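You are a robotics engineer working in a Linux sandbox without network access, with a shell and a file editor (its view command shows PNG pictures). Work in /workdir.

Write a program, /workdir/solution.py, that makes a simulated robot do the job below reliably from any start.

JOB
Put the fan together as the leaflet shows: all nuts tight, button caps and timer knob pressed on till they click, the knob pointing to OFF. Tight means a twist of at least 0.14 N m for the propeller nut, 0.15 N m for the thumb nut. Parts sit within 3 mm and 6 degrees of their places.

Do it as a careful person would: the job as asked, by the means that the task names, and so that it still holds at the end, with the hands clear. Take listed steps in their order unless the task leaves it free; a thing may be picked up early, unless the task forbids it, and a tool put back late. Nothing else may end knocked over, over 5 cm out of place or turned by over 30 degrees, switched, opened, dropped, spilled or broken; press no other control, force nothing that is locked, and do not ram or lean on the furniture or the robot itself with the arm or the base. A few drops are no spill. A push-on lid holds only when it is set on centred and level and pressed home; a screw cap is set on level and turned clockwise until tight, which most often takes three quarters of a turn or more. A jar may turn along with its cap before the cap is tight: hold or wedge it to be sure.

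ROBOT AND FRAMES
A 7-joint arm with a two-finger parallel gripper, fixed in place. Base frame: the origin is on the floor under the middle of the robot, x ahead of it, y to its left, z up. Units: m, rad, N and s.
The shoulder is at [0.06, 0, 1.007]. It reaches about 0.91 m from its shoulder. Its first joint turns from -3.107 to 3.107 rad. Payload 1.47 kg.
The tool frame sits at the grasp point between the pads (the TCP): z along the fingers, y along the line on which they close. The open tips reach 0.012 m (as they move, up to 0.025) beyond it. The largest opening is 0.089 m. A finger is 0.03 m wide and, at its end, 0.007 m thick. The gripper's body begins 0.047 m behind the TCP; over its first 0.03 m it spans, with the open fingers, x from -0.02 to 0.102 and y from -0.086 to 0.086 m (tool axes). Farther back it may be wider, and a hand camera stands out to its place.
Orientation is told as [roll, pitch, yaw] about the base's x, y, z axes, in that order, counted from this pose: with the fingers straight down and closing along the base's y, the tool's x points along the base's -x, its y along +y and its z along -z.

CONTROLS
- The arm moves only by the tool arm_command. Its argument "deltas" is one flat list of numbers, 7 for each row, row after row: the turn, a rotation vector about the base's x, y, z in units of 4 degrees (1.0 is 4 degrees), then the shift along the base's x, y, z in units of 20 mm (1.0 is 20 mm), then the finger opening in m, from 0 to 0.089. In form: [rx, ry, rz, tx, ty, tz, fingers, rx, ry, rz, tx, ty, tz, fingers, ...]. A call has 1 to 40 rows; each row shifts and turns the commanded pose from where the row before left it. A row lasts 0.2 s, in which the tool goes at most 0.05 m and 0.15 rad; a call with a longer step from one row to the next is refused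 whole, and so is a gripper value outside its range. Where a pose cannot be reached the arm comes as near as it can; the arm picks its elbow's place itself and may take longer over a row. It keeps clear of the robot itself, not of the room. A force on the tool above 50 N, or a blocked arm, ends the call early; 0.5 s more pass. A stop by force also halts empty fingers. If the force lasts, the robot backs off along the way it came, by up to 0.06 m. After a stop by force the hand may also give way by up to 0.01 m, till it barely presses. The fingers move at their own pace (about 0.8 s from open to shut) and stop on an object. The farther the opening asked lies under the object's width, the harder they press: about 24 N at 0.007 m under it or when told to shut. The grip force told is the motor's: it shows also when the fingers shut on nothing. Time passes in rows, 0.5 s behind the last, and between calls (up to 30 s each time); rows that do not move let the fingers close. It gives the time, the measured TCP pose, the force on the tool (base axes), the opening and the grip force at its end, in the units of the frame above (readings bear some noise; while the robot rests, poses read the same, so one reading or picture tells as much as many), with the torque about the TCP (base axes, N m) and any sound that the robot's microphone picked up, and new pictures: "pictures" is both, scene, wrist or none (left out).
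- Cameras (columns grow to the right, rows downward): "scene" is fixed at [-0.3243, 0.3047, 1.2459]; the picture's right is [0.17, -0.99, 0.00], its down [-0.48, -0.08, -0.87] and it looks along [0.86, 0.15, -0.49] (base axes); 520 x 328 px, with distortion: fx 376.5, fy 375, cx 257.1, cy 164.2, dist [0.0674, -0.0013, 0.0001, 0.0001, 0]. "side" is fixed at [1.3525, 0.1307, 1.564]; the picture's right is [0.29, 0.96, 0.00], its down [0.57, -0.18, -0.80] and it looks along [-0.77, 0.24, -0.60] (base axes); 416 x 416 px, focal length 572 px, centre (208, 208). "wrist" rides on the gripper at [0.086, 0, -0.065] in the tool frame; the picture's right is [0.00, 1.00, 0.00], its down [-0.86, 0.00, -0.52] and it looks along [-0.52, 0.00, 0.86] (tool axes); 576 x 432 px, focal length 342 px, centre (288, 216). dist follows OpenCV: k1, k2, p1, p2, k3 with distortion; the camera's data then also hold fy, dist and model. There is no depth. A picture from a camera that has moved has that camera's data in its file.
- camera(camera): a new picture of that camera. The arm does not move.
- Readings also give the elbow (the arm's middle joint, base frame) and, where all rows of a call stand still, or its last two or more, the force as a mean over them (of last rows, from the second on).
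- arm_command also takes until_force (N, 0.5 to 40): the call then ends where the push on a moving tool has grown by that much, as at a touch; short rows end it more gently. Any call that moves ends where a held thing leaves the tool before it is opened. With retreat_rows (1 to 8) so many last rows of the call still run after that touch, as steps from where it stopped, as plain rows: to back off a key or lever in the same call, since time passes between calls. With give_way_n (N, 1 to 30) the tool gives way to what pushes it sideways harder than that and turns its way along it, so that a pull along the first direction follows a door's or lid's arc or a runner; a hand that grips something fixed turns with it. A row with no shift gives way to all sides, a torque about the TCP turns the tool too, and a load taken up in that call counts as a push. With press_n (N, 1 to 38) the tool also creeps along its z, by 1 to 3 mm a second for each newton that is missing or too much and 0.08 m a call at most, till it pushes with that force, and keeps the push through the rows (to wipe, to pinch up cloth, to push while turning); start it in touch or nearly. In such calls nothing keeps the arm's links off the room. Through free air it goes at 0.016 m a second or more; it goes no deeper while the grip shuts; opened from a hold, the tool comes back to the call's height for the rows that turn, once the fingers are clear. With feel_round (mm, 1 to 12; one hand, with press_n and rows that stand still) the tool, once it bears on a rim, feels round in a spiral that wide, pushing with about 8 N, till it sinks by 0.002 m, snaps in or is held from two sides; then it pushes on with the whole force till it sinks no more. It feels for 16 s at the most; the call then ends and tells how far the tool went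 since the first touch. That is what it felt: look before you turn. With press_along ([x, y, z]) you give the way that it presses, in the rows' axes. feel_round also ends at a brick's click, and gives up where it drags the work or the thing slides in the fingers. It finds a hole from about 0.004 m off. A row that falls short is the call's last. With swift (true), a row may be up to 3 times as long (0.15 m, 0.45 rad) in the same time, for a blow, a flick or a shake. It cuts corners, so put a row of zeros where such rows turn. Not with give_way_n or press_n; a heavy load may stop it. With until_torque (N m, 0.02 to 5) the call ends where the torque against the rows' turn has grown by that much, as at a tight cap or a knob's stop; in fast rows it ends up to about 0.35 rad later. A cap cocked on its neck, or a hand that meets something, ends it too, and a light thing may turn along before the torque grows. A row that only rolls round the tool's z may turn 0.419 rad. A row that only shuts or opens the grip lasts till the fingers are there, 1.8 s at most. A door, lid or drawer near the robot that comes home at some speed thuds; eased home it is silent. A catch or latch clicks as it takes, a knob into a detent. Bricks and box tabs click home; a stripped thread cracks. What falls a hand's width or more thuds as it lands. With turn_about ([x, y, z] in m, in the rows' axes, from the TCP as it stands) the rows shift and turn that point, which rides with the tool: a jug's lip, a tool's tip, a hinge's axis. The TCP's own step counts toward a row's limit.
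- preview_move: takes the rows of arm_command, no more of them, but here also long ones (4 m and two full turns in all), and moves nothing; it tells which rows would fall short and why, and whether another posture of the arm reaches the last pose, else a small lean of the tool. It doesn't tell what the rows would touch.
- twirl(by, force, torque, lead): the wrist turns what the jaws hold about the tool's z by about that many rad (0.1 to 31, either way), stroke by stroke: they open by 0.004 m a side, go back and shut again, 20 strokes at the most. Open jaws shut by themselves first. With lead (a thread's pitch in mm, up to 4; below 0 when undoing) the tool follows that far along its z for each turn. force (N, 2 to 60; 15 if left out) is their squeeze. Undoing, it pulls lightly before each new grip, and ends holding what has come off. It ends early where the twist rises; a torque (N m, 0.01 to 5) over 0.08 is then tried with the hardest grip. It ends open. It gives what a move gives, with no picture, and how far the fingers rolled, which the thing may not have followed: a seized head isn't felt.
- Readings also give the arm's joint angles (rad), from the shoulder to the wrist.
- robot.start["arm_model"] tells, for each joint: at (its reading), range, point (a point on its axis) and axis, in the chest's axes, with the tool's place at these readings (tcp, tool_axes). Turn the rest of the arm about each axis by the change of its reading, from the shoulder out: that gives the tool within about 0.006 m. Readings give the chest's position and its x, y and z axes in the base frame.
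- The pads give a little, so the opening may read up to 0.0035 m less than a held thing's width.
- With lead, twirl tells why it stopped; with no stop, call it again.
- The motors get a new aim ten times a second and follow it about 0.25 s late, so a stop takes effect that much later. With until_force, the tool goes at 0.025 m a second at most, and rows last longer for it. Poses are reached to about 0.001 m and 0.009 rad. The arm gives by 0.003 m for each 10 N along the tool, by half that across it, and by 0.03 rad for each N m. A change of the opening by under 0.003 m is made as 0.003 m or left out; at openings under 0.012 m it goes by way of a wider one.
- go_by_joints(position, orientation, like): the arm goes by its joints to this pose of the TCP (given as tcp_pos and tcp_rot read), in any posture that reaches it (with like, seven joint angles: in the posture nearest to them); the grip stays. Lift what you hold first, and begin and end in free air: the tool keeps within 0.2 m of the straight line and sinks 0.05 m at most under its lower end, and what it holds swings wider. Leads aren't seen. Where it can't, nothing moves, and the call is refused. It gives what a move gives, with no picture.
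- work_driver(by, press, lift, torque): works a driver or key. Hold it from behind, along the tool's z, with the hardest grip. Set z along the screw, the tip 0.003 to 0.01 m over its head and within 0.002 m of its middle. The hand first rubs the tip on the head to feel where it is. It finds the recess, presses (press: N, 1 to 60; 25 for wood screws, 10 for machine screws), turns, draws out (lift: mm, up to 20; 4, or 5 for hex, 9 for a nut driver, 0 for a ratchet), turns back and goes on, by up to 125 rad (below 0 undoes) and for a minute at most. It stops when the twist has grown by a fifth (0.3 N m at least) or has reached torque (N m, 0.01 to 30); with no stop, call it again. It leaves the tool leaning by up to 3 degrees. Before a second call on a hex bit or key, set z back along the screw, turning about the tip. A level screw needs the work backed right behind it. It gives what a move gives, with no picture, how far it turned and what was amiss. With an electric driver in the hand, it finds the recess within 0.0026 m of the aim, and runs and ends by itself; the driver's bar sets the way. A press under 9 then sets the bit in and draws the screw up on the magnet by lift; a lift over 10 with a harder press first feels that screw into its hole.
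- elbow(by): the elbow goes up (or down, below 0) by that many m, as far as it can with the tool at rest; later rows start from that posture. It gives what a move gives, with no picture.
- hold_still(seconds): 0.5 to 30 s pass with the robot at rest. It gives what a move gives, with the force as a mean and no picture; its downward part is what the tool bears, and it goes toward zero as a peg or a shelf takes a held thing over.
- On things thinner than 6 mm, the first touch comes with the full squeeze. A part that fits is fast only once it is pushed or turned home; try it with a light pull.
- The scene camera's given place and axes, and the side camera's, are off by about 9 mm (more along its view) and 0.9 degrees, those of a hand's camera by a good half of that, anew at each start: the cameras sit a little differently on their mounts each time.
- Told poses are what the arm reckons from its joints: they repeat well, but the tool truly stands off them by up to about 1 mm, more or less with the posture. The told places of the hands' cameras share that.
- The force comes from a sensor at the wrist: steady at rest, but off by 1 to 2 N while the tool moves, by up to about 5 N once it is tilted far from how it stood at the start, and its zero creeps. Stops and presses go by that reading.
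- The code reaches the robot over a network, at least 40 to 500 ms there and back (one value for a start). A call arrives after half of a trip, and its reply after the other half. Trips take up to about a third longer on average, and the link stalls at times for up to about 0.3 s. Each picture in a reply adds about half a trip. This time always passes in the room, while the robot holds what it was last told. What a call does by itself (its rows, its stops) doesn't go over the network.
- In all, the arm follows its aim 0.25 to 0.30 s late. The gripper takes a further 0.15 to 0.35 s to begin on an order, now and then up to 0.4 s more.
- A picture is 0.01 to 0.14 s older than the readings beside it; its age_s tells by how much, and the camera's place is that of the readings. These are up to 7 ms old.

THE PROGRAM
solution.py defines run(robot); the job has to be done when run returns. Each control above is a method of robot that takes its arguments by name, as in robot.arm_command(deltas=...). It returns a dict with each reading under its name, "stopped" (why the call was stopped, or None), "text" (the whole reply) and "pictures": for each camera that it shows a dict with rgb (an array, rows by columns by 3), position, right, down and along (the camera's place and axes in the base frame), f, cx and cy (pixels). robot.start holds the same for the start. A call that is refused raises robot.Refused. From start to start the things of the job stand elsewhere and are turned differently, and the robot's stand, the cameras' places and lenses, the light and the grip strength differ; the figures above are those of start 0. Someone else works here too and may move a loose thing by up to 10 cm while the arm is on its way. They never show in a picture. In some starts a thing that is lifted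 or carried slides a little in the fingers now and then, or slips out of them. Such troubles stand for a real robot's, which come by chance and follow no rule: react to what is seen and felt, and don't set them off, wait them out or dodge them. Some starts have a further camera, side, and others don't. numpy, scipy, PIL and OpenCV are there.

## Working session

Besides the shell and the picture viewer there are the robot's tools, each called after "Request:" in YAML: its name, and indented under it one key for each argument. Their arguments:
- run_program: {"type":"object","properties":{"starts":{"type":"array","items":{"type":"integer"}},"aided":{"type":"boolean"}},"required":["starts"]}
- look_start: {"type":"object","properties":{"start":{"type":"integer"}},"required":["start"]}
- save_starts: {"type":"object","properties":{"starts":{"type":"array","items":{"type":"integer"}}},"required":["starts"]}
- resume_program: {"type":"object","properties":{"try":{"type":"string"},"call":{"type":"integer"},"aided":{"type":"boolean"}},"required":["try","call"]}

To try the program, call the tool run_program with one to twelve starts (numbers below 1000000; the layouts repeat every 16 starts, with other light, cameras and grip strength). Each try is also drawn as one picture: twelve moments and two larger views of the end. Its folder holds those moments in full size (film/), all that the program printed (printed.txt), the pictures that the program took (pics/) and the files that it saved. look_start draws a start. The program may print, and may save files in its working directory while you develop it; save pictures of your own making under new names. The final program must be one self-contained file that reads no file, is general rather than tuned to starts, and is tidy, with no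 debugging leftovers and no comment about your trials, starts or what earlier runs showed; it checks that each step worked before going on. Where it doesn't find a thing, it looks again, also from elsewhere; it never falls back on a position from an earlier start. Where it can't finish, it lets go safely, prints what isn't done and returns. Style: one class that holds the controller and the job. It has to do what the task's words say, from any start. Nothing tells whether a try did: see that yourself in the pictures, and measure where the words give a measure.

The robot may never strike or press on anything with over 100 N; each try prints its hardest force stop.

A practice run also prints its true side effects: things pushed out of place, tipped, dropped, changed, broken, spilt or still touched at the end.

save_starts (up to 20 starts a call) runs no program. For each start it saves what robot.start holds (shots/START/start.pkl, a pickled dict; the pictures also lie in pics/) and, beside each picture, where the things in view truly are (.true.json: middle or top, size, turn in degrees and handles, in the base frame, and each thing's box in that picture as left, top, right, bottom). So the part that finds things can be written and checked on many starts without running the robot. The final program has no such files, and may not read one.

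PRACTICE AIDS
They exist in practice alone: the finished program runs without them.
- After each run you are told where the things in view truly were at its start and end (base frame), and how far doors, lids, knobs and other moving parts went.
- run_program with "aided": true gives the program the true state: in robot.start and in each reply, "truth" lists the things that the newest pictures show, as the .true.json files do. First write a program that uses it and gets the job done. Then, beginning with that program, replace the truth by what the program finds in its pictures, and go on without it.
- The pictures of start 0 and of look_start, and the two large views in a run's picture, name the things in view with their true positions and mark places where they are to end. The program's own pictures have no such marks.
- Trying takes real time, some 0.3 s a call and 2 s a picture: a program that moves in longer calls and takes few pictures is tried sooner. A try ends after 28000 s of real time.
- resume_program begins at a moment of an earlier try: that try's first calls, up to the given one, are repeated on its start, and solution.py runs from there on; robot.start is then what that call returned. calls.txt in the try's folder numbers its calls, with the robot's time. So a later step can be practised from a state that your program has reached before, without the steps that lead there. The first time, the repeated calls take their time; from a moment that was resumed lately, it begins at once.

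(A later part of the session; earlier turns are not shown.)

View /workdir/runs/062_start357/film.png

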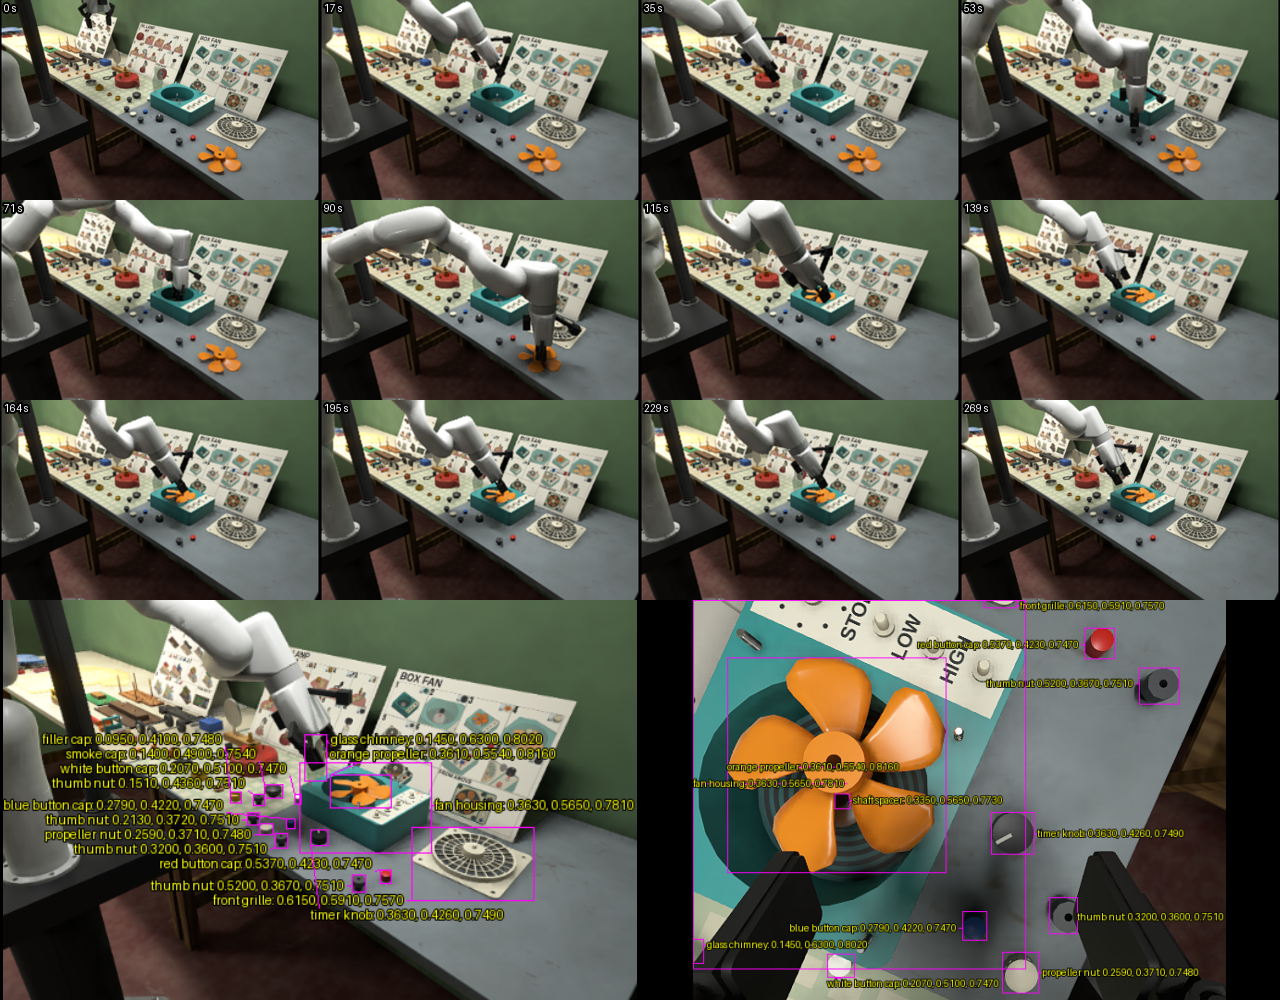

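```bash
cd /workdir; cat dev/sol.py | sed -n 1,420p
```

```text
"""Puts the fan together in the leaflet's order.

Everything is located with the hand camera, by fitting outlines of known size to the edges in its
pictures. The hand's orientation is a heading (the way its camera stands out from the fingers) and
a lean (finger tips towards the camera's side). Hand axes: x to the camera, z up the fingers.
A part's "foot" is the middle of its underside. Units: m, rad, N.
"""

from collections import namedtuple

import cv2
import numpy as np
from scipy.optimize import least_squares
from scipy.spatial.transform import Rotation

# Looks: radius and height of the round face, its bore, lower rims (radius, height), colour, and the share of the
# outline that must be seen. Then the room taken up.
Shape = namedtuple("Shape", "radius top bore rims colour proof girth height")
SHAPES = {
    "spacer": Shape(0.0110, 0.0100, 0.0045, [(0.0110, 0)], "dark", 0.6, 0.011, 0.010),
    "propeller": Shape(0.0180, 0.0200, 0.0044, [], "orange", 0.75, 0.068, 0.020),
    "propeller nut": Shape(0.0134, 0.0120, 0, [(0.0140, 0.0004)], "plain", 0.75, 0.014, 0.016),
    "grille": Shape(0.0198, 0.0280, 0, [], "plain", 0.6, 0.020, 0.035),
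    "thumb nut": Shape(0.0121, 0.0220, 0.0029, [(0.0121, 0.0118), (0.0070, 0)], "dark", 0.57, 0.013, 0.022),
    "blue cap": Shape(0.0095, 0.0133, 0, [(0.0095, 0)], "blue", 0.7, 0.010, 0.015),
    "white cap": Shape(0.0095, 0.0133, 0, [(0.0095, 0)], "plain", 0.75, 0.010, 0.015),
    "red cap": Shape(0.0095, 0.0133, 0, [(0.0095, 0)], "red", 0.7, 0.010, 0.015),
    "knob": Shape(0.0163, 0.0170, 0, [(0.0163, 0.0003)], "dark", 0.6, 0.017, 0.018),
    "lamp's smoke cap": Shape(0.0208, 0.0140, 0, [], "plain", 0.6, 0.022, 0.028),
    "lamp's filler cap": Shape(0.0126, 0.0140, 0, [], "brass", 0.6, 0.014, 0.017),
    "lamp's chimney": Shape(0.0290, 0.0400, 0, [], "plain", 0.6, 0.034, 0.127),
}
# Ranges of (red - blue) and (green - the mean of red and blue), as shares of the brightness.
COLOURS = {
    "plain": ((-0.35, 0.45), (-0.12, 0.25)),
    "dark": ((-0.35, 0.45), (-0.12, 0.25)),
    "blue": ((-3.0, -0.45), (-0.5, 0.1)),
    "red": ((0.6, 3.0), (-1.5, -0.3)),
    "orange": ((0.35, 3.0), (-0.28, 0.07)),
    "brass": ((0.6, 3.0), (0.07, 0.5)),
}
# Handling: width in the fingers, how far over its foot the finger tips stay, the foot's height over the
# housing's top when just set on and when home, and the thread's pitch.
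Fitting = namedtuple("Fitting", "width tips on home pitch")
CAP = Fitting(0.019, 0.005, 0.005, 0.004, 0)
FITTINGS = {
    "spacer": Fitting(0.022, 0.0022, -0.037, -0.037, 0),
    "propeller": Fitting(0.036, 0.0135, -0.027, -0.027, 0),
    "propeller nut": Fitting(0.028, 0.004, 0.001, -0.007, 0.00125),
    "grille": Fitting(0.040, 0.016, 0.0, 0.0, 0),
    "thumb nut": Fitting(0.024, 0.011, 0.010, 0.005, 0.0008),
    "blue cap": CAP,
    "white cap": CAP,
    "red cap": CAP,
    "knob": Fitting(0.033, 0.005, 0.005, 0.004, 0),
}
# The leaflet's steps, with places in the housing's frame: origin on the shaft, x towards the panel.
Step = namedtuple("Step", "kind x y")
STEPS = [Step(kind, 0, 0) for kind in ("spacer", "propeller", "propeller nut", "grille")]
STEPS += [Step("thumb nut", x * 0.071, y * 0.071) for x, y in ((-1, -1), (1, 1), (1, -1), (-1, 1))]
STEPS += [Step("blue cap", 0.116, -0.068), Step("white cap", 0.116, -0.033), Step("red cap", 0.116, 0.002),
          Step("knob", 0.116, 0.052)]
# How a loose part rests: the evidence for it, the share of its outline that fits, and its pose.
Rest = namedtuple("Rest", "evidence share tilt turn x y")
SOCKET = 0.004
TIP_FROM, TIP_TO = -0.3, 1.0
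OFF = np.pi / 2
HOUSING_HEIGHT = 0.0655
TABLE_HEIGHT = 0.74
TRAVEL_HEIGHT = 0.145
TIGHT = 0.20
ROUNDS = 6
SLANT = 0.22

CAMERA = np.array([0.086, 0, 0.065])
CAMERA_AXES = np.array([[0, -1, 0], [-0.8556, 0, 0.5176], [-0.5176, 0, -0.8556]]).T
CAMERA_TILT = 0.544
FINGER_ROOM = 0.012
LEANS = (0.0, 0.1, 0.15, 0.2, 0.28, 0.36, 0.44, 0.52, 0.6, 0.68, 0.76, 0.84)
SWINGS = np.arange(-24, 25) * 0.1
UP = np.array([0.0, 0.0, 1.0])


class FanAssembler:
    """The controller and the job. A step that fails raises RuntimeError and is then tried afresh."""

    def __init__(self, robot):
        self.robot = robot
        self.now = robot.start
        self.shoulder = np.add(self.now["chest position"], self.now["arm_model"]["point"][1])
        self.grip = 0.089
        self.sync()
        self.mount = np.zeros(6)
        self.gains = np.ones(3)
        self.table = TABLE_HEIGHT
        self.housing = None
        self.things = []
        self.done = []
        self.load = None
        self.fast = False
        self.blocked = []
        self.searched = []
        self.surveys = 0

    # ------------------------------------------------------------------ the hand

    @staticmethod
    def wrap(angle, period=2 * np.pi):
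        return (angle + period / 2) % period - period / 2

    @staticmethod
    def hand_axes(heading, lean):
        return Rotation.from_euler("ZY", (heading, -lean)).as_matrix()

    @staticmethod
    def tip_length(opening):
        return np.sqrt(0.055 ** 2 - ((opening - 0.018) / 2) ** 2) - 0.030

    def finger_points(self, opening):
        profile = ((0, 0), (0.007, 0), (0.013, 0.01), (0.013, 0.04), (0.025, 0.05), (0.038, 0.061))
        return np.array([(x, opening / 2 + y, z - self.tip_length(opening))
                         for x in (-0.015, 0, 0.015) for y, z in profile])

    def hand_points(self, opening):
        """Points on the underside of fingers, knuckles, body, camera and wrist."""
        body = [(x, y, 0.047) for x in (-0.02, 0.03) for y in (0, 0.026, 0.052)]
        body += [(x, opening / 2 + 0.05, 0.047) for x in (-0.015, 0.015)]
        body += [(x, 0.015, 0.063) for x in (0.05, 0.08, 0.11)]
        body += [(-0.055, 0, 0.083), (-0.055, 0.018, 0.083), (-0.04, 0.035, 0.12), (0, 0.05, 0.12)]
        side = np.vstack([self.finger_points(opening), body])
        return np.vstack([side, side * [1, -1, 1]])

    def foot_in_hand(self, kind, lean):
        """Where a part's foot lies when it is gripped as planned. A leaning hand grips by its low corner."""
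        fitting = FITTINGS[kind]
        back = min(0.03 * lean, 0.012) if kind == "propeller" else min(0.02 * lean, 0.008)
        depth = fitting.tips + (0.015 - back) * np.sin(lean)
        return np.array([-back, 0, -self.tip_length(fitting.width)]) - depth * self.hand_axes(0, lean)[2]

    def outward(self, point):
        return np.arctan2(point[1] - self.shoulder[1], point[0] - self.shoulder[0])

    def spare_reach(self, tcp, axes):
        wrist = (tcp - self.shoulder) @ axes + 0.247 * UP
        return 0.649 - np.hypot(wrist[2], np.hypot(wrist[0], wrist[1]) - 0.076)

    # -------------------------------------------------------------------- moving

    def measured(self):
        turn = Rotation.from_euler("xyz", self.now["tcp_rot"]).as_matrix()
        return np.array(self.now["tcp_pos"], float), turn * [-1, -1, 1]

    def sync(self):
        """Takes the measured pose as the one from which the next rows start."""
        self.tcp, self.axes = self.measured()
        rough = self.outward(self.tcp) - self.now["joint angles"][6]
        self.heading = rough + self.wrap(np.arctan2(self.axes[1, 0], self.axes[0, 0]) - rough)
        self.lean = np.arcsin(self.axes[2, 0])

    def where(self, offset):
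        tcp, axes = self.measured()
        return tcp + axes @ offset

    def pause(self, count=1, grip=None):
        self.grip = self.grip if grip is None else grip
        return [[0] * 6 + [self.grip]] * count

    def path(self, offset, point, heading=None, lean=None):
        """Rows that take the hand's point at offset straight to point, while heading and lean change evenly."""
        start = np.r_[self.tcp + self.axes @ offset, self.heading, self.lean]
        end = np.r_[point, self.heading if heading is None else heading, self.lean if lean is None else lean]
        way, angle = np.linalg.norm((end - start)[:3]), np.linalg.norm((end - start)[3:])
        rolls = way + np.abs(offset[:2]).sum() + abs(end[4]) + np.abs(self.axes[:2, 2]).sum() < 1e-6
        count = max(1, angle / (0.41 if rolls else 0.13), (way + angle * np.linalg.norm(offset)) / 0.047)
        rows = []
        for pose in np.linspace(start, end, int(np.ceil(count)) + 1)[1:]:
            axes = self.hand_axes(*pose[3:])
            tcp = pose[:3] - axes @ offset
            turn = Rotation.from_matrix(axes @ self.axes.T).as_rotvec()
            rows.append([*turn / np.radians(4), *(tcp - self.tcp) / 0.02, self.grip])
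            self.tcp, self.axes = tcp, axes
        self.heading, self.lean = end[3:]
        return rows

    def send(self, rows, **options):
        """Runs the rows and tells whether they were stopped."""
        for first in range(0, len(rows), 40):
            self.now = self.robot.arm_command(deltas=np.ravel(rows[first:first + 40]).astype(float).tolist(), **options)
            self.fast |= "snap" in self.now["text"]
            if self.now["stopped"] or "out of reach" in self.now["text"] or "press_n" in options:
                self.sync()
                break
        return bool(self.now["stopped"])

        self.send(self.pause(2, opening))

    def rise(self):
        """Straight up, till the fingers and their load pass over everything on the table."""
        lowest = self.load["offset"] if self.load else np.array([-0.015, 0, -0.025])
        point = self.tcp + self.axes @ lowest
        if point[2] < self.table + TRAVEL_HEIGHT - 0.012:
            self.send(self.path(lowest, np.r_[point[:2], self.table + TRAVEL_HEIGHT]))

    def unwind_shoulder(self):
        """The elbow creeps round the shoulder from move to move. This turns it back before joint 1 is at its end."""
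        self.sync()
        self.send(self.path(np.zeros(3), self.tcp + 0.06 * UP))
        outward, joints = self.outward(self.tcp), self.now["joint angles"]
        like = [outward - 0.8, 0.2, 0.8, joints[3], 0.2, joints[5], outward - self.heading]
        try:
            self.now = self.robot.go_by_joints(position=self.now["tcp_pos"], orientation=self.now["tcp_rot"],
                                               like=np.array(like).tolist())
        except self.robot.Refused as refusal:
            print(refusal)

    def travel(self, offset, point, heading, lean):
        """Goes there through free air. If the arm keeps falling short, it goes by way of the outward heading."""
        self.rise()
        for attempt in range(3):
            rows = []
            if attempt == 2:
                rows += self.path(np.zeros(3), self.tcp, self.outward(self.tcp))
                rows += self.path(offset, point, self.outward(point), lean)
            if self.send(rows + self.path(offset, point, heading, lean) + self.pause()):
                raise RuntimeError(self.now["stopped"])
            if attempt < 2 and abs(self.now["joint angles"][0]) > 2.4:
                self.unwind_shoulder()
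            elif np.linalg.norm(self.measured()[0] + self.hand_axes(heading, lean) @ offset - point) < 0.005:
                break
            self.sync()

    def hover(self, offset, point, heading, lean):
        self.travel(offset, np.r_[point[:2], self.table + TRAVEL_HEIGHT], heading, lean)

    def descend(self, offset, point, heading=None, lean=None):
        """Lines up over point and goes down to it, or to the first touch. Gives the height left over."""
        over = np.r_[point[:2], (self.tcp + self.axes @ offset)[2]]
        self.send(self.path(offset, over, heading, lean) + self.path(offset, point), until_force=4)
        return self.where(offset)[2] - point[2]

    def press(self, force, slant=0.0, **options):
        """Presses down. The arm gives outwards under load; a slant towards the robot makes up for that."""
        way = -UP - slant * self.hand_axes(self.outward(self.tcp), 0)[:, 0]
        self.send(self.pause(12), press_n=force, press_along=way.tolist(), **options)

    # ------------------------------------------------------------------ outlines

    @staticmethod
    def circle(x, y, z, radius, count):
        """An outline has a row for each point: its place and its tangent."""
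        angles = (np.arange(count) + 0.5) * 2 * np.pi / count
        c, s, one = np.cos(angles), np.sin(angles), np.ones(count)
        return np.c_[x + radius * c, y + radius * s, z * one, -s, c, 0 * one]

    @staticmethod
    def line(start, end, z, count):
        start, end = np.r_[start, z], np.r_[end, z]
        points = start + np.linspace(0.03, 0.97, count)[:, None] * (end - start)
        return np.c_[points, np.tile((end - start) / np.linalg.norm(end - start), (count, 1))]

    @staticmethod
    def placed(outline, pose):
        c, s = np.cos(pose[3]), np.sin(pose[3])
        turn = np.array([[c, s, 0], [-s, c, 0], [0, 0, 1]])
        return np.c_[outline[:, :3] @ turn + pose[:3], outline[:, 3:] @ turn]

    def housing_outline(self):
        corners = [(0.090, -0.085), (0.142, -0.085), (0.142, 0.085), (0.090, 0.085)]
        pieces = [self.line(corners[i - 1], corners[i], 0.0006, 14 if i % 2 else 40) for i in range(4)]
        pieces += [self.circle(0.116 + 0.0215 * np.cos(a), 0.052 + 0.0215 * np.sin(a), 0.0006, 0.0015, 6)
                   for a in np.arange(8) * np.pi / 4]
        pieces += [self.line((-0.075, y), (0.085, y), 0, 24) for y in (-0.09, 0.09)]
        pieces.append(self.line((-0.09, -0.075), (-0.09, 0.075), 0, 24))
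        covered = any(step.kind == "grille" for step in self.done)
        return np.vstack(pieces + [self.grille_outline() if covered else self.circle(0, 0, 0, 0.0737, 72)])

    def grille_outline(self):
        side = np.vstack([self.line((-0.07, 0.085), (0.07, 0.085), 0.004, 20),
                          self.circle(0.071, 0.071, 0.004, 0.0035, 12)])
        return np.vstack([self.placed(side, (0, 0, 0, k * np.pi / 2)) for k in range(4)]
                         + [self.circle(0, 0, 0.028, 0.0198, 32)])

    def part_outline(self, kind, view, pose, close):
        """A part's edges about its foot. From afar only its face shows, or of a dark part only its silhouette."""
        if kind == "grille":
            return self.grille_outline()
        shape = SHAPES[kind]
        eye = (view["origin"] - pose[:3]) @ self.hand_axes(pose[3], 0)
        face = self.circle(0, 0, shape.top, shape.radius, 48)
        if shape.colour == "dark" and not close:
            face = face[face[:, :2] @ eye[:2] < shape.radius ** 2]
        pieces = [face] + ([self.circle(0, 0, shape.top, shape.bore, 24)] if shape.bore else [])
        above = [(shape.radius, shape.top)]
        for radius, height in shape.rims if close or shape.colour == "dark" else []:
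            rim = self.circle(0, 0, height, radius, 48)
            for girth, level in above:
                crossing = rim[:, :3] + (eye - rim[:, :3]) * (level - height) / (eye[2] - height)
                rim = rim[np.linalg.norm(crossing[:, :2], axis=1) > girth]
            pieces.append(rim)
            above.append((radius, height))
        return np.vstack(pieces)

    # ------------------------------------------------------------------ pictures

    def look(self):
        self.sync()
        return self.make_view(self.robot.camera(camera="wrist")["pictures"]["wrist"], self.now["opening"])

    def look_at(self, point, heading, lean, distance):
        self.travel(CAMERA + distance * CAMERA_AXES[:, 2], point, heading, lean)
        return self.look()

    def make_view(self, picture, opening):
        image = cv2.GaussianBlur(picture["rgb"].astype(np.float32), (0, 0), 0.7)
        view = dict(image=image, f=picture["f"], middle=np.array([picture["cx"], picture["cy"]]),
                    grain=max(np.median(np.linalg.norm(image[:, 1:] - image[:, :-1], axis=2)), 0.5),
                    origin=np.array(picture["position"], float), free=np.zeros(image.shape[:2], np.uint8),
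                    axes=np.array([picture["right"], picture["down"], picture["along"]], float).T)
        view["free"][3:-3, 3:-3] = 1
        finger = np.vstack([self.finger_points(opening - 0.005), [(0.015, opening / 2 - 0.0025, 0.04)]])
        for side in (-1, 1):
            points = (finger * [1.05, side, 1.04] - CAMERA) @ CAMERA_AXES @ view["axes"].T + view["origin"]
            self.hide(view, self.project(view, points))
        return view

    @staticmethod
    def hide(view, pixels):
        cv2.fillConvexPoly(view["free"], cv2.convexHull(np.clip(pixels, -2e4, 2e4).astype(np.int32)), 0)

    def camera_pose(self, view, mount=None):
        mount = self.mount if mount is None else mount
        return view["origin"] + view["axes"] @ mount[:3], view["axes"] @ cv2.Rodrigues(mount[3:])[0]

    def project(self, view, points, mount=None):
        origin, axes = self.camera_pose(view, mount)
        local = (points - origin) @ axes
        return local[..., :2] / np.maximum(local[..., 2:], 1e-3) * view["f"] + view["middle"]

    @staticmethod
    def sample(image, pixels):
        pixels = np.clip(pixels, -10, 4000).astype(np.float32)
        if pixels.ndim == 2:
            return cv2.remap(image, pixels[None], None, cv2.INTER_LINEAR)[0]
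        return cv2.remap(image, pixels, None, cv2.INTER_LINEAR)

    def edge_map(self, view, centre, half, step, sharp=False):
        """Edge directions (as doubled angles) on the level plane round centre, as if seen from above.
        With sharp, smooth shading does not count."""
        ticks = np.arange(-round(half / step), round(half / step) + 1) * step
        grid = np.dstack([*np.meshgrid(ticks, ticks), np.zeros((len(ticks),) * 2)]) + centre
        pixels = self.project(view, grid)
        shrink = step * view["f"] / np.linalg.norm(view["origin"] - centre)
        image = cv2.GaussianBlur(view["image"], (0, 0), 0.5 * shrink) if shrink > 1.3 else view["image"]
        image = self.sample(image, pixels)
        gx, gy = (cv2.Sobel(image, cv2.CV_32F, *order, scale=1 / 8) for order in ((1, 0), (0, 1)))
        xx, yy, xy = (gx * gx).sum(2), (gy * gy).sum(2), (gx * gy).sum(2)
        weight = self.sample(view["free"], pixels) / (xx + yy + np.float32(1.5 * view["grain"]) ** 2)
        if sharp:
            weight *= 1 - cv2.morphologyEx(xx + yy, cv2.MORPH_OPEN, np.ones((5, 5))) / (xx + yy + 1e-6)
        return dict(grid=grid, step=step, cos=(xx - yy) * weight, sin=2 * xy * weight)

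    @staticmethod
    def match(edge_map, outline):
        """How well the edges follow the outline, for every place of its origin (1 is perfect)."""
        cells = np.round(outline[:, :2] / edge_map["step"]).astype(int)
        half = np.abs(cells).max()
        tx, ty = outline[:, 3], outline[:, 4]
        total = 0
        for name, value in (("cos", ty * ty - tx * tx), ("sin", -2 * tx * ty)):
            kernel = np.zeros((2 * half + 1,) * 2, np.float32)
            np.add.at(kernel, (cells[:, 1] + half, cells[:, 0] + half), value)
            total = total + cv2.filter2D(edge_map[name], -1, kernel, borderType=cv2.BORDER_CONSTANT)
        return total / len(outline)

    def search(self, view, outline, pose, span, turns=(0.0,), step=0.002):
        """The best pose of a mostly flat outline within span of the given pose."""
        level = np.median(outline[:, 2])
        outline = outline[np.abs(outline[:, 2] - level) < 0.005]
        size = np.linalg.norm(outline[:, :2], axis=1).max()
        edge_map = self.edge_map(view, pose[:3] + level * UP, span + size + 3 * step, step)
        near = np.linalg.norm(edge_map["grid"][..., :2] - pose[:2], axis=2) <= span
        scores = near * np.array([self.match(edge_map, self.placed(outline, (0, 0, 0, pose[3] + turn)))
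                                  for turn in turns])
        turn, *cell = np.unravel_index(scores.argmax(), scores.shape)
        return np.r_[edge_map["grid"][tuple(cell)][:2], pose[2], pose[3] + turns[turn]]

    def edges(self, view, outline, reach):
        """The strongest edge within reach pixels of each outline point: place, normal, found, in sight."""
        pixels = self.project(view, outline[:, :3])
        along = self.project(view, outline[:, :3] + 1e-4 * outline[:, 3:]) - pixels
        along /= np.linalg.norm(along, axis=1, keepdims=True) + 1e-9
        normal = along[:, ::-1] * [1, -1]
        offsets = np.arange(-reach - 1, reach + 1.01, 0.25)
        across = pixels[:, None] + offsets[None, :, None] * normal[:, None]
        profile = sum(self.sample(view["image"], across + k * along[:, None]) for k in (-1, 0, 1)) / 3
        slope = np.linalg.norm(profile[:, 4:] - profile[:, :-4], axis=2)
        peak, height, index = slope.argmax(1), slope.max(1), np.arange(slope.shape[1])
        weight = np.maximum(slope - 0.6 * height[:, None], 0) * (np.abs(index - peak[:, None]) < 6)
        shift = weight @ offsets[2:-2] / (weight.sum(1) + 1e-9)
        seen = self.sample(view["free"], pixels) > 0
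        found = seen & (peak > 1) & (peak < len(index) - 2) & (height > 1.5 * view["grain"])
        return pixels + shift[:, None] * normal, normal, found, seen

    def fit(self, view, model, values, leeway, reaches=(4, 2.5, 2), least=0.7):
        """Moves model(values) onto the picture's edges. Gives the values and the share of the outline that fits,
        out of what is in sight but out of no less than the share least of the whole."""
        start = values = np.array(values, float)
        leeway = np.array(leeway, float)
        for reach in reaches:
            target, normal, found, seen = self.edges(view, model(values), reach)

            def misses(v):
                return ((self.project(view, model(v)[:, :3]) - target) * normal).sum(1)

            miss = misses(values)
            slopes = np.array([(misses(values + 0.01 * d) - miss) * 100 for d in np.diag(leeway)]).T
            for _ in range(4):
                weight = found / (1 + (miss / (0.2 * reach)) ** 2)
                change = np.linalg.solve(slopes.T * weight @ slopes + np.eye(len(values)),
```

```bash
cd /workdir; cat dev/sol.py | sed -n 420,850p
```

```text
                change = np.linalg.solve(slopes.T * weight @ slopes + np.eye(len(values)),
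                                         slopes.T @ (weight * miss) + (values - start) / leeway)
                values, miss = values - change * leeway, miss - slopes @ change
        pixel = np.linalg.norm(model(values)[:, :3] - view["origin"], axis=1) / view["f"]
        good = found & (np.abs(miss) < np.maximum(0.8, 0.0004 / pixel))
        return values, good.sum() / max(seen.sum(), least * len(seen))

    def fit_pose(self, view, outline, pose, leeway, **options):
        return self.fit(view, lambda values: self.placed(outline, values), pose, leeway, **options)

    def fit_part(self, kind, view, pose, close):
        leeway = (0.002, 0.002, 1e-5, 0.03 if kind == "grille" else 1e-5)
        return self.fit_pose(view, self.part_outline(kind, view, pose, close), pose, leeway)

    # --------------------------------------------------------------- the housing

    def on_housing(self, x, y, z=0.0):
        return self.placed(np.array([[x, y, z, 0, 0, 0]]), self.housing)[0, :3]

    def in_housing_frame(self, point):
        return (np.asarray(point[:2]) - self.housing[:2]) @ self.hand_axes(self.housing[3], 0)[:2, :2]

    def teal_spot(self):
        """Where the largest teal patch of the scene camera's picture lies, as a list of one place or none."""
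        picture = self.robot.camera(camera="scene")["pictures"]["scene"]
        hsv = cv2.cvtColor(cv2.GaussianBlur(picture["rgb"], (0, 0), 1.2), cv2.COLOR_RGB2HSV)
        mask = cv2.morphologyEx(cv2.inRange(hsv, (78, 90, 35), (100, 255, 255)), cv2.MORPH_CLOSE, np.ones((5, 5)))
        count, _, stats, middles = cv2.connectedComponentsWithStats(mask)
        if count < 2:
            return []
        pixel = (middles[1 + stats[1:, 4].argmax()] - [picture["cx"], picture["cy"]]) / picture["f"]
        ray = np.r_[pixel, 1] @ np.array([picture["right"], picture["down"], picture["along"]])
        spot = picture["position"] + ray * (self.table + 0.05 - picture["position"][2]) / min(ray[2], -0.05)
        return [spot[:2]] if np.linalg.norm(spot - self.shoulder) < 1.0 else []

    def find_housing(self):
        """Looks down from high up: where it was last seen or seems to be, then all round."""
        spots = [] if self.housing is None else [self.housing[:2]]
        spots += self.teal_spot()
        spots += [self.shoulder[:2] + 0.58 * np.array([np.cos(a), np.sin(a)]) for a in np.arange(0, 2.2, 0.35)]
        outline = self.housing_outline()
        for spot in spots:
            pose = np.r_[spot, self.table + HOUSING_HEIGHT, 0]
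            view = self.look_at(pose[:3], self.outward(spot), CAMERA_TILT, 0.31)
            pose = self.search(view, outline, pose, 0.16, np.arange(-np.pi, np.pi, 0.05), 0.003)
            pose, share = self.fit_pose(view, outline, pose, (0.01, 0.01, 0.01, 0.05), reaches=(6, 4, 2.5, 2))
            if share > 0.6:
                self.housing = pose
                return view
        raise RuntimeError("the fan housing was not found")

    def calibrate(self, first_view):
        """Views the housing from several sides. That tells its pose and how the camera sits on the hand."""
        views = [first_view]
        for x, swing, lean, distance in ((0.0, 1.6, 0.1, 0.24), (0.09, 0.8, 0.3, 0.17), (0.03, 0, CAMERA_TILT, 0.22),
                                         (0.09, -0.8, 0.3, 0.17), (0.02, -1.6, 0.1, 0.24)):
            point = self.on_housing(x, 0)
            views.append(self.look_at(point, self.outward(point) + swing, lean, distance))
        self.solve_mount(views)

    def solve_mount(self, views):
        outline = self.housing_outline()
        poses, marks = [], []
        for view in views:
            pose = self.search(view, outline, self.housing, 0.025, (-0.025, 0, 0.025))
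            pose, share = self.fit_pose(view, outline, pose, (0.01, 0.01, 0.01, 0.05),
                                        reaches=(6, 4, 2.5, 2), least=0.4)
            if share > 0.55:
                poses.append(pose)
                marks.append((view, *self.edges(view, self.placed(outline, pose), 2)[:3]))
        if len(marks) < len(views) - 1:
            raise RuntimeError("the views of the housing do not agree")

        def misses(values):
            points = self.placed(outline, values[6:10])[:, :3]
            return np.concatenate([((self.project(view, points + play, values[:6]) - target) * normal).sum(1)[found]
                                   for play, (view, target, normal, found) in zip(values[10:].reshape(-1, 3), marks)])

        values = prior = np.r_[np.zeros(6), np.median(poses, axis=0), np.zeros(3 * len(marks))]
        leeway = np.r_[[0.004] * 3, [0.008] * 3, [1] * 4, [0.0004] * 3 * len(marks)]
        weight = 1.0
        for scale in (3, 1, 0.4, 0.4):
            values = least_squares(lambda v: np.r_[weight * misses(v), (v - prior) / leeway], values,
                                   x_scale=0.001, max_nfev=4).x
            weight = 1 / np.sqrt(1 + (misses(values) / scale) ** 2)
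        self.mount, self.housing = values[:6], values[6:10]
        self.table = self.housing[2] - HOUSING_HEIGHT

    def track_housing(self, view):
        """Follows a small shift of the housing. Tells whether the view shows it clearly."""
        outline = self.housing_outline()
        starts = (self.housing, self.search(view, outline, self.housing, 0.015, (-0.03, 0, 0.03)))
        fits = [self.fit_pose(view, outline, start, (0.002, 0.002, 1e-5, 0.01), least=0.2) for start in starts]
        pose, share = max(fits, key=lambda result: result[1])
        if share > 0.55:
            self.housing = pose
        return share > 0.55

    def check_housing(self):
        """Brings the housing's pose up to date from straight above it."""
        for _ in range(2):
            point = self.on_housing(0.03, 0)
            if self.track_housing(self.look_at(point, self.outward(point), CAMERA_TILT, 0.22)):
                return
            self.find_housing()
            self.housing[2] = self.table + HOUSING_HEIGHT
        raise RuntimeError("the fan housing is not seen clearly")

    # ----------------------------------------------------------- the loose parts

    def balance_colours(self, views):
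        """The table in front of the housing is grey. That tells the colour cast of the light and the camera."""
        points = np.array([self.on_housing(x, y, -HOUSING_HEIGHT)
                           for x in np.arange(0, 0.35, 0.01) for y in np.arange(-0.22, -0.11, 0.01)])
        colours = []
        for view in views:
            pixels = self.project(view, points)
            colours.append(self.sample(view["image"], pixels)[self.sample(view["free"], pixels) > 0])
        grey = np.median(np.vstack(colours), axis=0) + 1
        self.gains = grey.mean() / grey

    def face(self, kind, view, pose, shares):
        """The colour of a part's round face at each of these shares of its radius."""
        shape = SHAPES[kind]
        rings = np.multiply.outer(shares, self.circle(0, 0, 0, shape.radius, 180)[:, :3]) + pose[:3] + shape.top * UP
        return self.gains * np.median(self.sample(view["image"], self.project(view, rings)), axis=1) + 1

    def pointer(self, view, pose):
        """The direction of the knob's white line, or None if the face shows no such line."""
        middle = pose[:3] + SHAPES["knob"].top * UP
        spokes = self.circle(0, 0, 0, 1, 90)[:, None]
        across = np.arange(-8, 9)[:, None] * 0.0005
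        strips = [middle + radius * spokes[..., :3] + across * spokes[..., 3:] for radius in np.arange(4, 14) * 0.001]
        light = np.log(np.mean([self.sample(view["image"], self.project(view, strip)) for strip in strips], axis=3) + 5)
        ridge = np.median(light[..., 5:-5] - np.maximum(light[..., :-10], light[..., 10:]), axis=0)
        spoke, side = np.unravel_index(ridge.argmax(), ridge.shape)
        if ridge.max() < 0.2:
            return None
        sides = np.vstack([self.line((-0.006, y), (0.006, y), 0, 24) for y in (-0.0016, 0.0016)])
        reach = 0.0014 * view["f"] / np.linalg.norm(middle - view["origin"])
        x, y, _, *tangent = spokes[spoke, 0]
        bar = np.r_[middle + 0.009 * np.array([x, y, 0]) + across[side + 5] * tangent, np.arctan2(y, x)]
        return self.fit_pose(view, sides, bar, (0.001, 0.001, 1e-5, 0.2), reaches=[reach] * 3)[0][3]

    def has_colour(self, kind, view, pose):
        for red, green, blue in self.face(kind, view, pose, (0.6, 0.82)):
            tints = np.array([red - blue, green - (red + blue) / 2]) * 3 / (red + green + blue)
            if not all(low < tint < high for tint, (low, high) in zip(tints, COLOURS[SHAPES[kind].colour])):
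                return False
        return True

    def looks_like(self, kind, view, pose):
        """Whether a loose part has its colour, the knob its line and a thumb nut its dark bore."""
        if not self.has_colour(kind, view, pose):
            return False
        if kind == "thumb nut":
            bore, head = self.face(kind, view, pose, (0.08, 0.6)).mean(axis=1)
            return bore < 0.85 * head
        return kind != "knob" or self.pointer(view, pose) is not None

    def on_open_table(self, view, point):
        """Whether point lies between the table's edge and the leaflet, neither under the housing nor hidden by it."""
        origin = view["origin"]
        crossing = origin + (point - origin) * (origin[2] - self.housing[2]) / (origin[2] - point[2])
        places = np.array([self.in_housing_frame(p) for p in (point, crossing)])
        return -0.29 < places[0, 1] < 0.125 and (np.abs(places - [0.0275, 0]) > [0.1175, 0.09]).any(axis=1).all()

    def sightings(self, view, centre, span):
        """The loose things that a view shows on the table within span of centre."""
        origin, level = self.camera_pose(view)[0], self.table + 0.018
        edge_map = self.edge_map(view, np.r_[centre[:2], level], span + 0.02, 0.001)
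        found = []
        for kind, shape in SHAPES.items():
            scale = (origin[2] - level) / (origin[2] - self.table - shape.top)
            rings = [self.circle(0, 0, 0, scale * radius, count)
                     for radius, count in ((shape.radius, 48), (shape.bore, 24)) if radius]
            score = self.match(edge_map, np.vstack(rings))
            peaks = (score > (0.45 if shape.colour == "dark" else 0.65)) & (score == cv2.dilate(score, np.ones((5, 5))))
            for point, share in zip(origin + (edge_map["grid"][peaks] - origin) / scale, score[peaks]):
                pose = np.r_[point[:2], self.table, 0]
                if not (self.on_open_table(view, point) and self.looks_like(kind, view, pose)):
                    continue
                if kind == "grille":
                    pose = self.search(view, self.grille_outline(), pose, 0.004, np.arange(-0.8, 0.8, 0.04))
                if kind in FITTINGS:
                    pose, share = self.fit_part(kind, view, pose, close=False)
                if share > shape.proof:
                    found.append(dict(kind=kind, pose=pose, score=share, range=np.linalg.norm(point - origin)))
        kept = []
        for thing in sorted(found, key=lambda thing: (thing["kind"] != "grille", -thing["score"])):
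            if not any(self.overlap(thing, other) for other in kept):
                kept.append(thing)
        return kept

    @staticmethod
    def overlap(thing, other):
        girth = max(0.08 if t["kind"] == "grille" else SHAPES[t["kind"]].girth for t in (thing, other))
        return np.linalg.norm(thing["pose"][:2] - other["pose"][:2]) < girth

    def note(self, view, centre, span):
        """Adds a view's sightings to the things known, and gives those that it showed."""
        seen = []
        for thing in self.sightings(view, centre, span):
            for known in self.things:
                if known["kind"] == thing["kind"] and np.linalg.norm((known["pose"] - thing["pose"])[:2]) < 0.016:
                    known["score"] += thing["score"]
                    if thing["range"] < max(known["range"], 0.28):
                        known.update(pose=thing["pose"], range=thing["range"])
                    seen.append(known)
                    break
            else:
                self.things.append(thing)
                seen.append(thing)
        return seen

    def forget(self, thing):
        self.things = [other for other in self.things if other is not thing]

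    def survey(self):
        """Looks over the table round the housing, each time from other sides. Gives the views and their middles."""
        swing = (0.0, 0.7, -0.7)[self.surveys % 3]
        self.surveys += 1
        self.things, views = [], []
        self.set_grip(0.089)
        for x, y in ((0.29, -0.05), (0.19, -0.19), (0.0, -0.19), (-0.18, -0.15), (-0.19, 0.02)):
            point = self.on_housing(x, y, -HOUSING_HEIGHT)
            views.append((self.look_at(point, self.outward(point) + swing, CAMERA_TILT, 0.32), point))
        self.balance_colours([view for view, _ in views])
        for view, point in views:
            self.note(view, point, 0.22)
        return views

    # -------------------------------------------------------------- fallen parts

    @staticmethod
    def drums(kind):
        """A small round part as a stack of cylinders from its top down: radius, lower and upper end."""
        shape = SHAPES[kind]
        return np.c_[shape.rims, [shape.top] + [height for _, height in shape.rims[:-1]]]

    def resting_height(self, kind, tilt):
        """How high the middle of a part's top cylinder lies over the table when the part is tipped by tilt."""
        drums = self.drums(kind)
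        ends = np.c_[drums[:, 1], np.r_[SHAPES[kind].height, drums[1:, 2]]] - drums[0, 1:].mean()
        return (drums[:, :1] * np.sin(tilt) - ends * np.cos(tilt)).max()

    def resting_outline(self, kind, view, spot, tilt, turn):
        """The edges in sight of a part whose top is tipped by tilt towards turn, cast on the level of spot."""
        drums, bore, axes = self.drums(kind), SHAPES[kind].bore, self.hand_axes(turn, -tilt)
        origin = self.camera_pose(view)[0]
        foot = np.r_[spot[:2], self.table + self.resting_height(kind, tilt)] - drums[0, 1:].mean() * axes[:, 2]
        eye = (origin - foot) @ axes
        side = np.array([-eye[1], eye[0]]) / np.hypot(*eye[:2])
        rings = [(radius, z) for radius, *ends in drums for z in ends] + [(bore or SOCKET, 0), (bore, drums[0, 2])]
        points = np.vstack([self.circle(0, 0, z, radius, int(4000 * radius)) for radius, z in rings if radius]
                           + [(*way * radius * side, z, 0, 0, 1) for radius, low, high in drums for way in (-1, 1)
                              for z in np.arange(low + 0.001, high, 0.001)])
        rays = points[:, None, :3] + np.arange(1, 40, 2)[:, None] * 0.001 * eye / np.linalg.norm(eye)
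        across, along = np.hypot(rays[..., :1], rays[..., 1:2]), rays[..., 2:]
        inside = (across < drums[:, 0] - 2e-4) & (along > drums[:, 1]) & (along < drums[:, 2])
        points = points[~inside.any(axis=(1, 2))]
        rays = np.array([points[:, :3], points[:, :3] + 1e-4 * points[:, 3:]]) @ axes.T + foot - origin
        cast, ahead = origin + rays * (spot[2] - origin[2]) / rays[..., 2:]
        outline = np.c_[cast - spot, (ahead - cast) / (np.linalg.norm(ahead - cast, axis=1, keepdims=True) + 1e-12)]
        return outline[np.unique(np.round(outline[:, :2] / 0.0014), axis=0, return_index=True)[1]]

    def best_rest(self, kind, views, spot, span, turns):
        """The way of resting near spot that explains most of the views' edges."""
        spot = np.r_[spot[:2], self.table + 0.011]
        maps = [self.edge_map(view, spot, span + 0.03, 0.001, sharp=True) for view in views]
        grid, rests = maps[0]["grid"][30:-30, 30:-30], []
        ways = [(tilt, turn) for tilt in (1.17, np.pi / 2) for turn in np.arange(turns) * 2 * np.pi / turns]
        for tilt, turn in ways + [(0.0, 0.0)] + [(np.pi, 0.0)] * (kind != "spacer"):
            outlines = [self.resting_outline(kind, view, spot, tilt, turn) for view in views]
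            counts = [len(outline) for outline in outlines]
            shares = np.average(list(map(self.match, maps, outlines)), axis=0, weights=counts)[30:-30, 30:-30]
            cell = np.unravel_index(shares.argmax(), shares.shape)
            rests.append(Rest((shares[cell] - 0.42) * np.mean(counts), shares[cell], tilt, turn, *grid[cell][:2]))
        return max(rests)

    def rests_in_colour(self, kind, view, rest):
        pose = np.array([rest.x, rest.y, self.table + self.resting_height(kind, rest.tilt) - SHAPES[kind].top])
        too_light = SHAPES[kind].colour == "dark" and self.face(kind, view, pose, (0.6,)).mean() > 110
        return self.has_colour(kind, view, pose) and not too_light

    def suspects(self, kind, views):
        """The spots where the survey's views show something like the part in any position, the likeliest first."""
        taken, rests = [], []
        for x, y, turn, *halves, radius, top in self.obstacles(kinds=[step.kind for step in STEPS[len(self.done):]]):
            rim = self.circle(0, 0, 0, radius, 16)
            rim[:, :2] += np.sign(rim[:, :2]) * halves
            taken.append(np.vstack([self.placed(rim, (x, y, z, turn))[:, :3] for z in (self.table, top)]))
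        for view, centre in views:
            for corners in taken:
                self.hide(view, self.project(view, corners))
            for shift in np.mgrid[-0.15:0.2:0.1, -0.15:0.2:0.1].reshape(2, -1).T:
                rest = self.best_rest(kind, [view], centre[:2] + shift, 0.05, 24)
                if (rest.share > 0.42 and self.rests_in_colour(kind, view, rest)
                        and self.on_open_table(view, np.array([rest.x, rest.y, self.table + 0.02]))):
                    rests.append(rest)
        spots = []
        for rest in sorted(rests, reverse=True):
            if len(spots) < 3 and all(np.linalg.norm(spot - rest[-2:]) > 0.012 for spot in spots + self.searched):
                spots.append(np.array(rest[-2:]))
        self.searched += spots
        return spots

    def study(self, kind, spot, span):
        """Looks at a spot from above and from two sides. Tells how the part rests there, or None."""
        self.set_grip(0.089)
        point = np.r_[spot, self.table]
        views = [self.look_at(point, self.outward(spot) + swing, lean, distance)
                 for swing, lean, distance in ((0, CAMERA_TILT, 0.235), (0.8, 0.05, 0.26), (-0.8, 0.05, 0.26))]
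        views = views[:1] + [view for view in views[1:] if self.on_open_table(view, point)]
        rest = self.best_rest(kind, views, spot, span, 48)
        in_colour = np.mean([self.rests_in_colour(kind, view, rest) for view in views]) >= 0.5
        return rest if rest.share > 0.45 and in_colour else None

    def low_offset(self, kind, lean):
        """The point of the table under the finger tips' middle when they all but touch it."""
        depth = 0.0015 + 0.015 * abs(np.sin(lean))
        return -self.tip_length(FITTINGS[kind].width) * UP - depth * self.hand_axes(0, lean)[2]

    def turn_up(self, kind, rest):
        """Grips a fallen part across its axis, tips it up by leaning the hand, and sets it down in the clear.
        One that lies awkwardly is only moved there. Gives the new spot and the way that its top was left to lean."""
        foot = np.array([rest.x, rest.y, self.table])
        thing, outward = dict(kind=kind, pose=np.r_[foot, 0]), self.outward(foot)
        blocks, choices = self.obstacles(thing), []
        for lean in (TIP_FROM, 0.0, 0.2, 0.4):
            turns = rest.turn + np.array([0] if lean == TIP_FROM else [0, np.pi])
            swings = SWINGS if rest.tilt > 3 else self.wrap(turns - outward)
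            rooms = self.room(kind, foot, lean, outward + swings, blocks, self.low_offset(kind, lean))
            merits = np.minimum(rooms, 0.008) - (abs(swings) > 2.5) - 0.0005 * abs(swings) - 0.01 * (lean + 0.3)
            choices.append((merits.max(), outward + swings[merits.argmax()], lean))
        merit, heading, lean = max(choices)
        offset = self.low_offset(kind, lean)
        if merit < -0.5:
            raise RuntimeError(f"the fallen {kind} is out of reach")
        self.hover_open(kind, foot, heading, lean)
        self.descend(offset, foot, heading, lean)
        self.send(self.shut_on(kind) + self.pause())
        if not self.holds(kind):
            self.let_go(kind)
            return foot[:2], None
        turn = 0 if rest.tilt > 3 else rest.turn - heading
        self.load = dict(kind=kind, offset=offset, lean=lean, heading=heading, source=thing)
        lean = TIP_TO if lean == TIP_FROM else lean
        offset, choices = self.low_offset(kind, lean), []
        spots = [self.on_housing(x, y, -HOUSING_HEIGHT) for x in np.arange(-0.1, 0.33, 0.02) for y in (-0.15, -0.19)]
        for spot in spots:
            headings = self.outward(spot) + np.array([-1.4, 1.4])
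            merits = np.minimum(self.room(kind, spot, lean, headings, blocks, offset), 0.03)
            choices.append((merits.max() - 0.02 * np.linalg.norm(spot - foot), headings[merits.argmax()], *spot))
        _, heading, *spot = max(choices)
        self.hover(offset, spot, heading, lean)
        if self.descend(offset, np.array(spot), heading, lean) > 0.015:
            raise RuntimeError(f"the {kind} could not be set down")
        self.let_go(kind)
        self.rise()
        return np.array(spot[:2]), heading + turn

    def stand_up(self, kind, spot):
        """Turns the part at spot until it stands upright. Tells whether it does.
        The two ends of a lying cylinder look alike, so the way it was last set down decides which is its top."""
        towards = None
        for attempt in range(8):
            rest = self.study(kind, spot, 0.045 if attempt else 0.015)
            if rest is None:
                break
            if rest.tilt == 0:
                pose = np.array([rest.x, rest.y, self.table, 0])
                self.things.append(dict(kind=kind, pose=pose, score=1, range=1, studied=True))
                return True
            if towards is not None and len(SHAPES[kind].rims) == 1 and np.cos(rest.turn - towards) < 0:
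                rest = rest._replace(turn=rest.turn + np.pi)
            spot, towards = self.turn_up(kind, rest)
        return False

    # ------------------------------------------------------------------ planning

    def obstacles(self, but=None, kinds=SHAPES):
        """Upright blocks with round corners: x, y, turn, half length, half width, corner radius, top."""
        blocks = [(*self.on_housing(0.0275, 0)[:2], self.housing[3], 0.103, 0.076, 0.015, self.housing[2])]
        for step in STEPS[3:]:
            shape = SHAPES[step.kind]
            girth, top = (shape.girth, shape.height + FITTINGS[step.kind].home) if step in self.done else (0.003, 0.018)
            if step is not but and (step in self.done or step.kind != "grille"):
                blocks.append((*self.on_housing(step.x, step.y)[:2], 0, 0, 0, girth, self.housing[2] + top))
        for thing in (thing for thing in self.things if thing["kind"] in kinds):
            x, y, z, turn = thing["pose"]
            if not (isinstance(but, dict) and np.linalg.norm(but["pose"][:2] - (x, y)) < 0.015):
                blocks.append((x, y, 0, 0, 0, SHAPES[thing["kind"]].girth, z + SHAPES[thing["kind"]].height))
                if thing["kind"] == "grille":
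                    blocks.append((x, y, turn, 0.075, 0.075, 0.01, z + 0.014))
        return np.array(blocks)

    def room(self, kind, foot, lean, headings, blocks, offset=None):
        """For each heading, the room round the open hand when it is at a part; -1 where the arm does not reach."""
        offset = self.foot_in_hand(kind, lean) if offset is None else offset
        points = self.hand_points(FITTINGS[kind].width + FINGER_ROOM)
        c, s = np.cos(blocks[:, 2]), np.sin(blocks[:, 2])
        rooms = []
        for heading in headings:
            axes = self.hand_axes(heading, lean)
            tcp = foot - axes @ offset
            raised = tcp + (self.table + TRAVEL_HEIGHT - foot[2]) * UP
            x, y, z = (tcp + points @ axes.T).T[:, :, None]
            dx, dy = x - blocks[:, 0], y - blocks[:, 1]
            beside = np.hypot(np.maximum(np.abs(dx * c + dy * s) - blocks[:, 3], 0),
                              np.maximum(np.abs(dy * c - dx * s) - blocks[:, 4], 0)) - blocks[:, 5]
            reaches = self.spare_reach(tcp, axes) > 0.008 and self.spare_reach(raised, axes) > 0.002
            rooms.append(np.maximum(beside, z - blocks[:, 6]).min() if reaches else -1.0)
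        return np.array(rooms)

    def seat(self, step, height):
        return self.on_housing(step.x, step.y, height)

    def sweep(self, step, lean):
        """The headings, from the outward one to either side, that the hand can take at a step's place."""
        foot = self.seat(step, FITTINGS[step.kind].home)
        headings = self.outward(foot) + SWINGS
        in_well = foot[2] < self.housing[2] - 0.001
        clear = self.room(step.kind, foot, lean, headings, self.obstacles(step)) > (-0.5 if in_well else 0)
        runs = np.cumsum(~clear)
        return headings[clear & (runs == np.bincount(runs, clear).argmax())]

    def working_lean(self, step):
        """The lean that gives long strokes at a step's place. An upright hand rolls fastest."""
        return max(LEANS, key=lambda lean: len(self.sweep(step, lean)) * (1.1 - lean if lean else 2))
```

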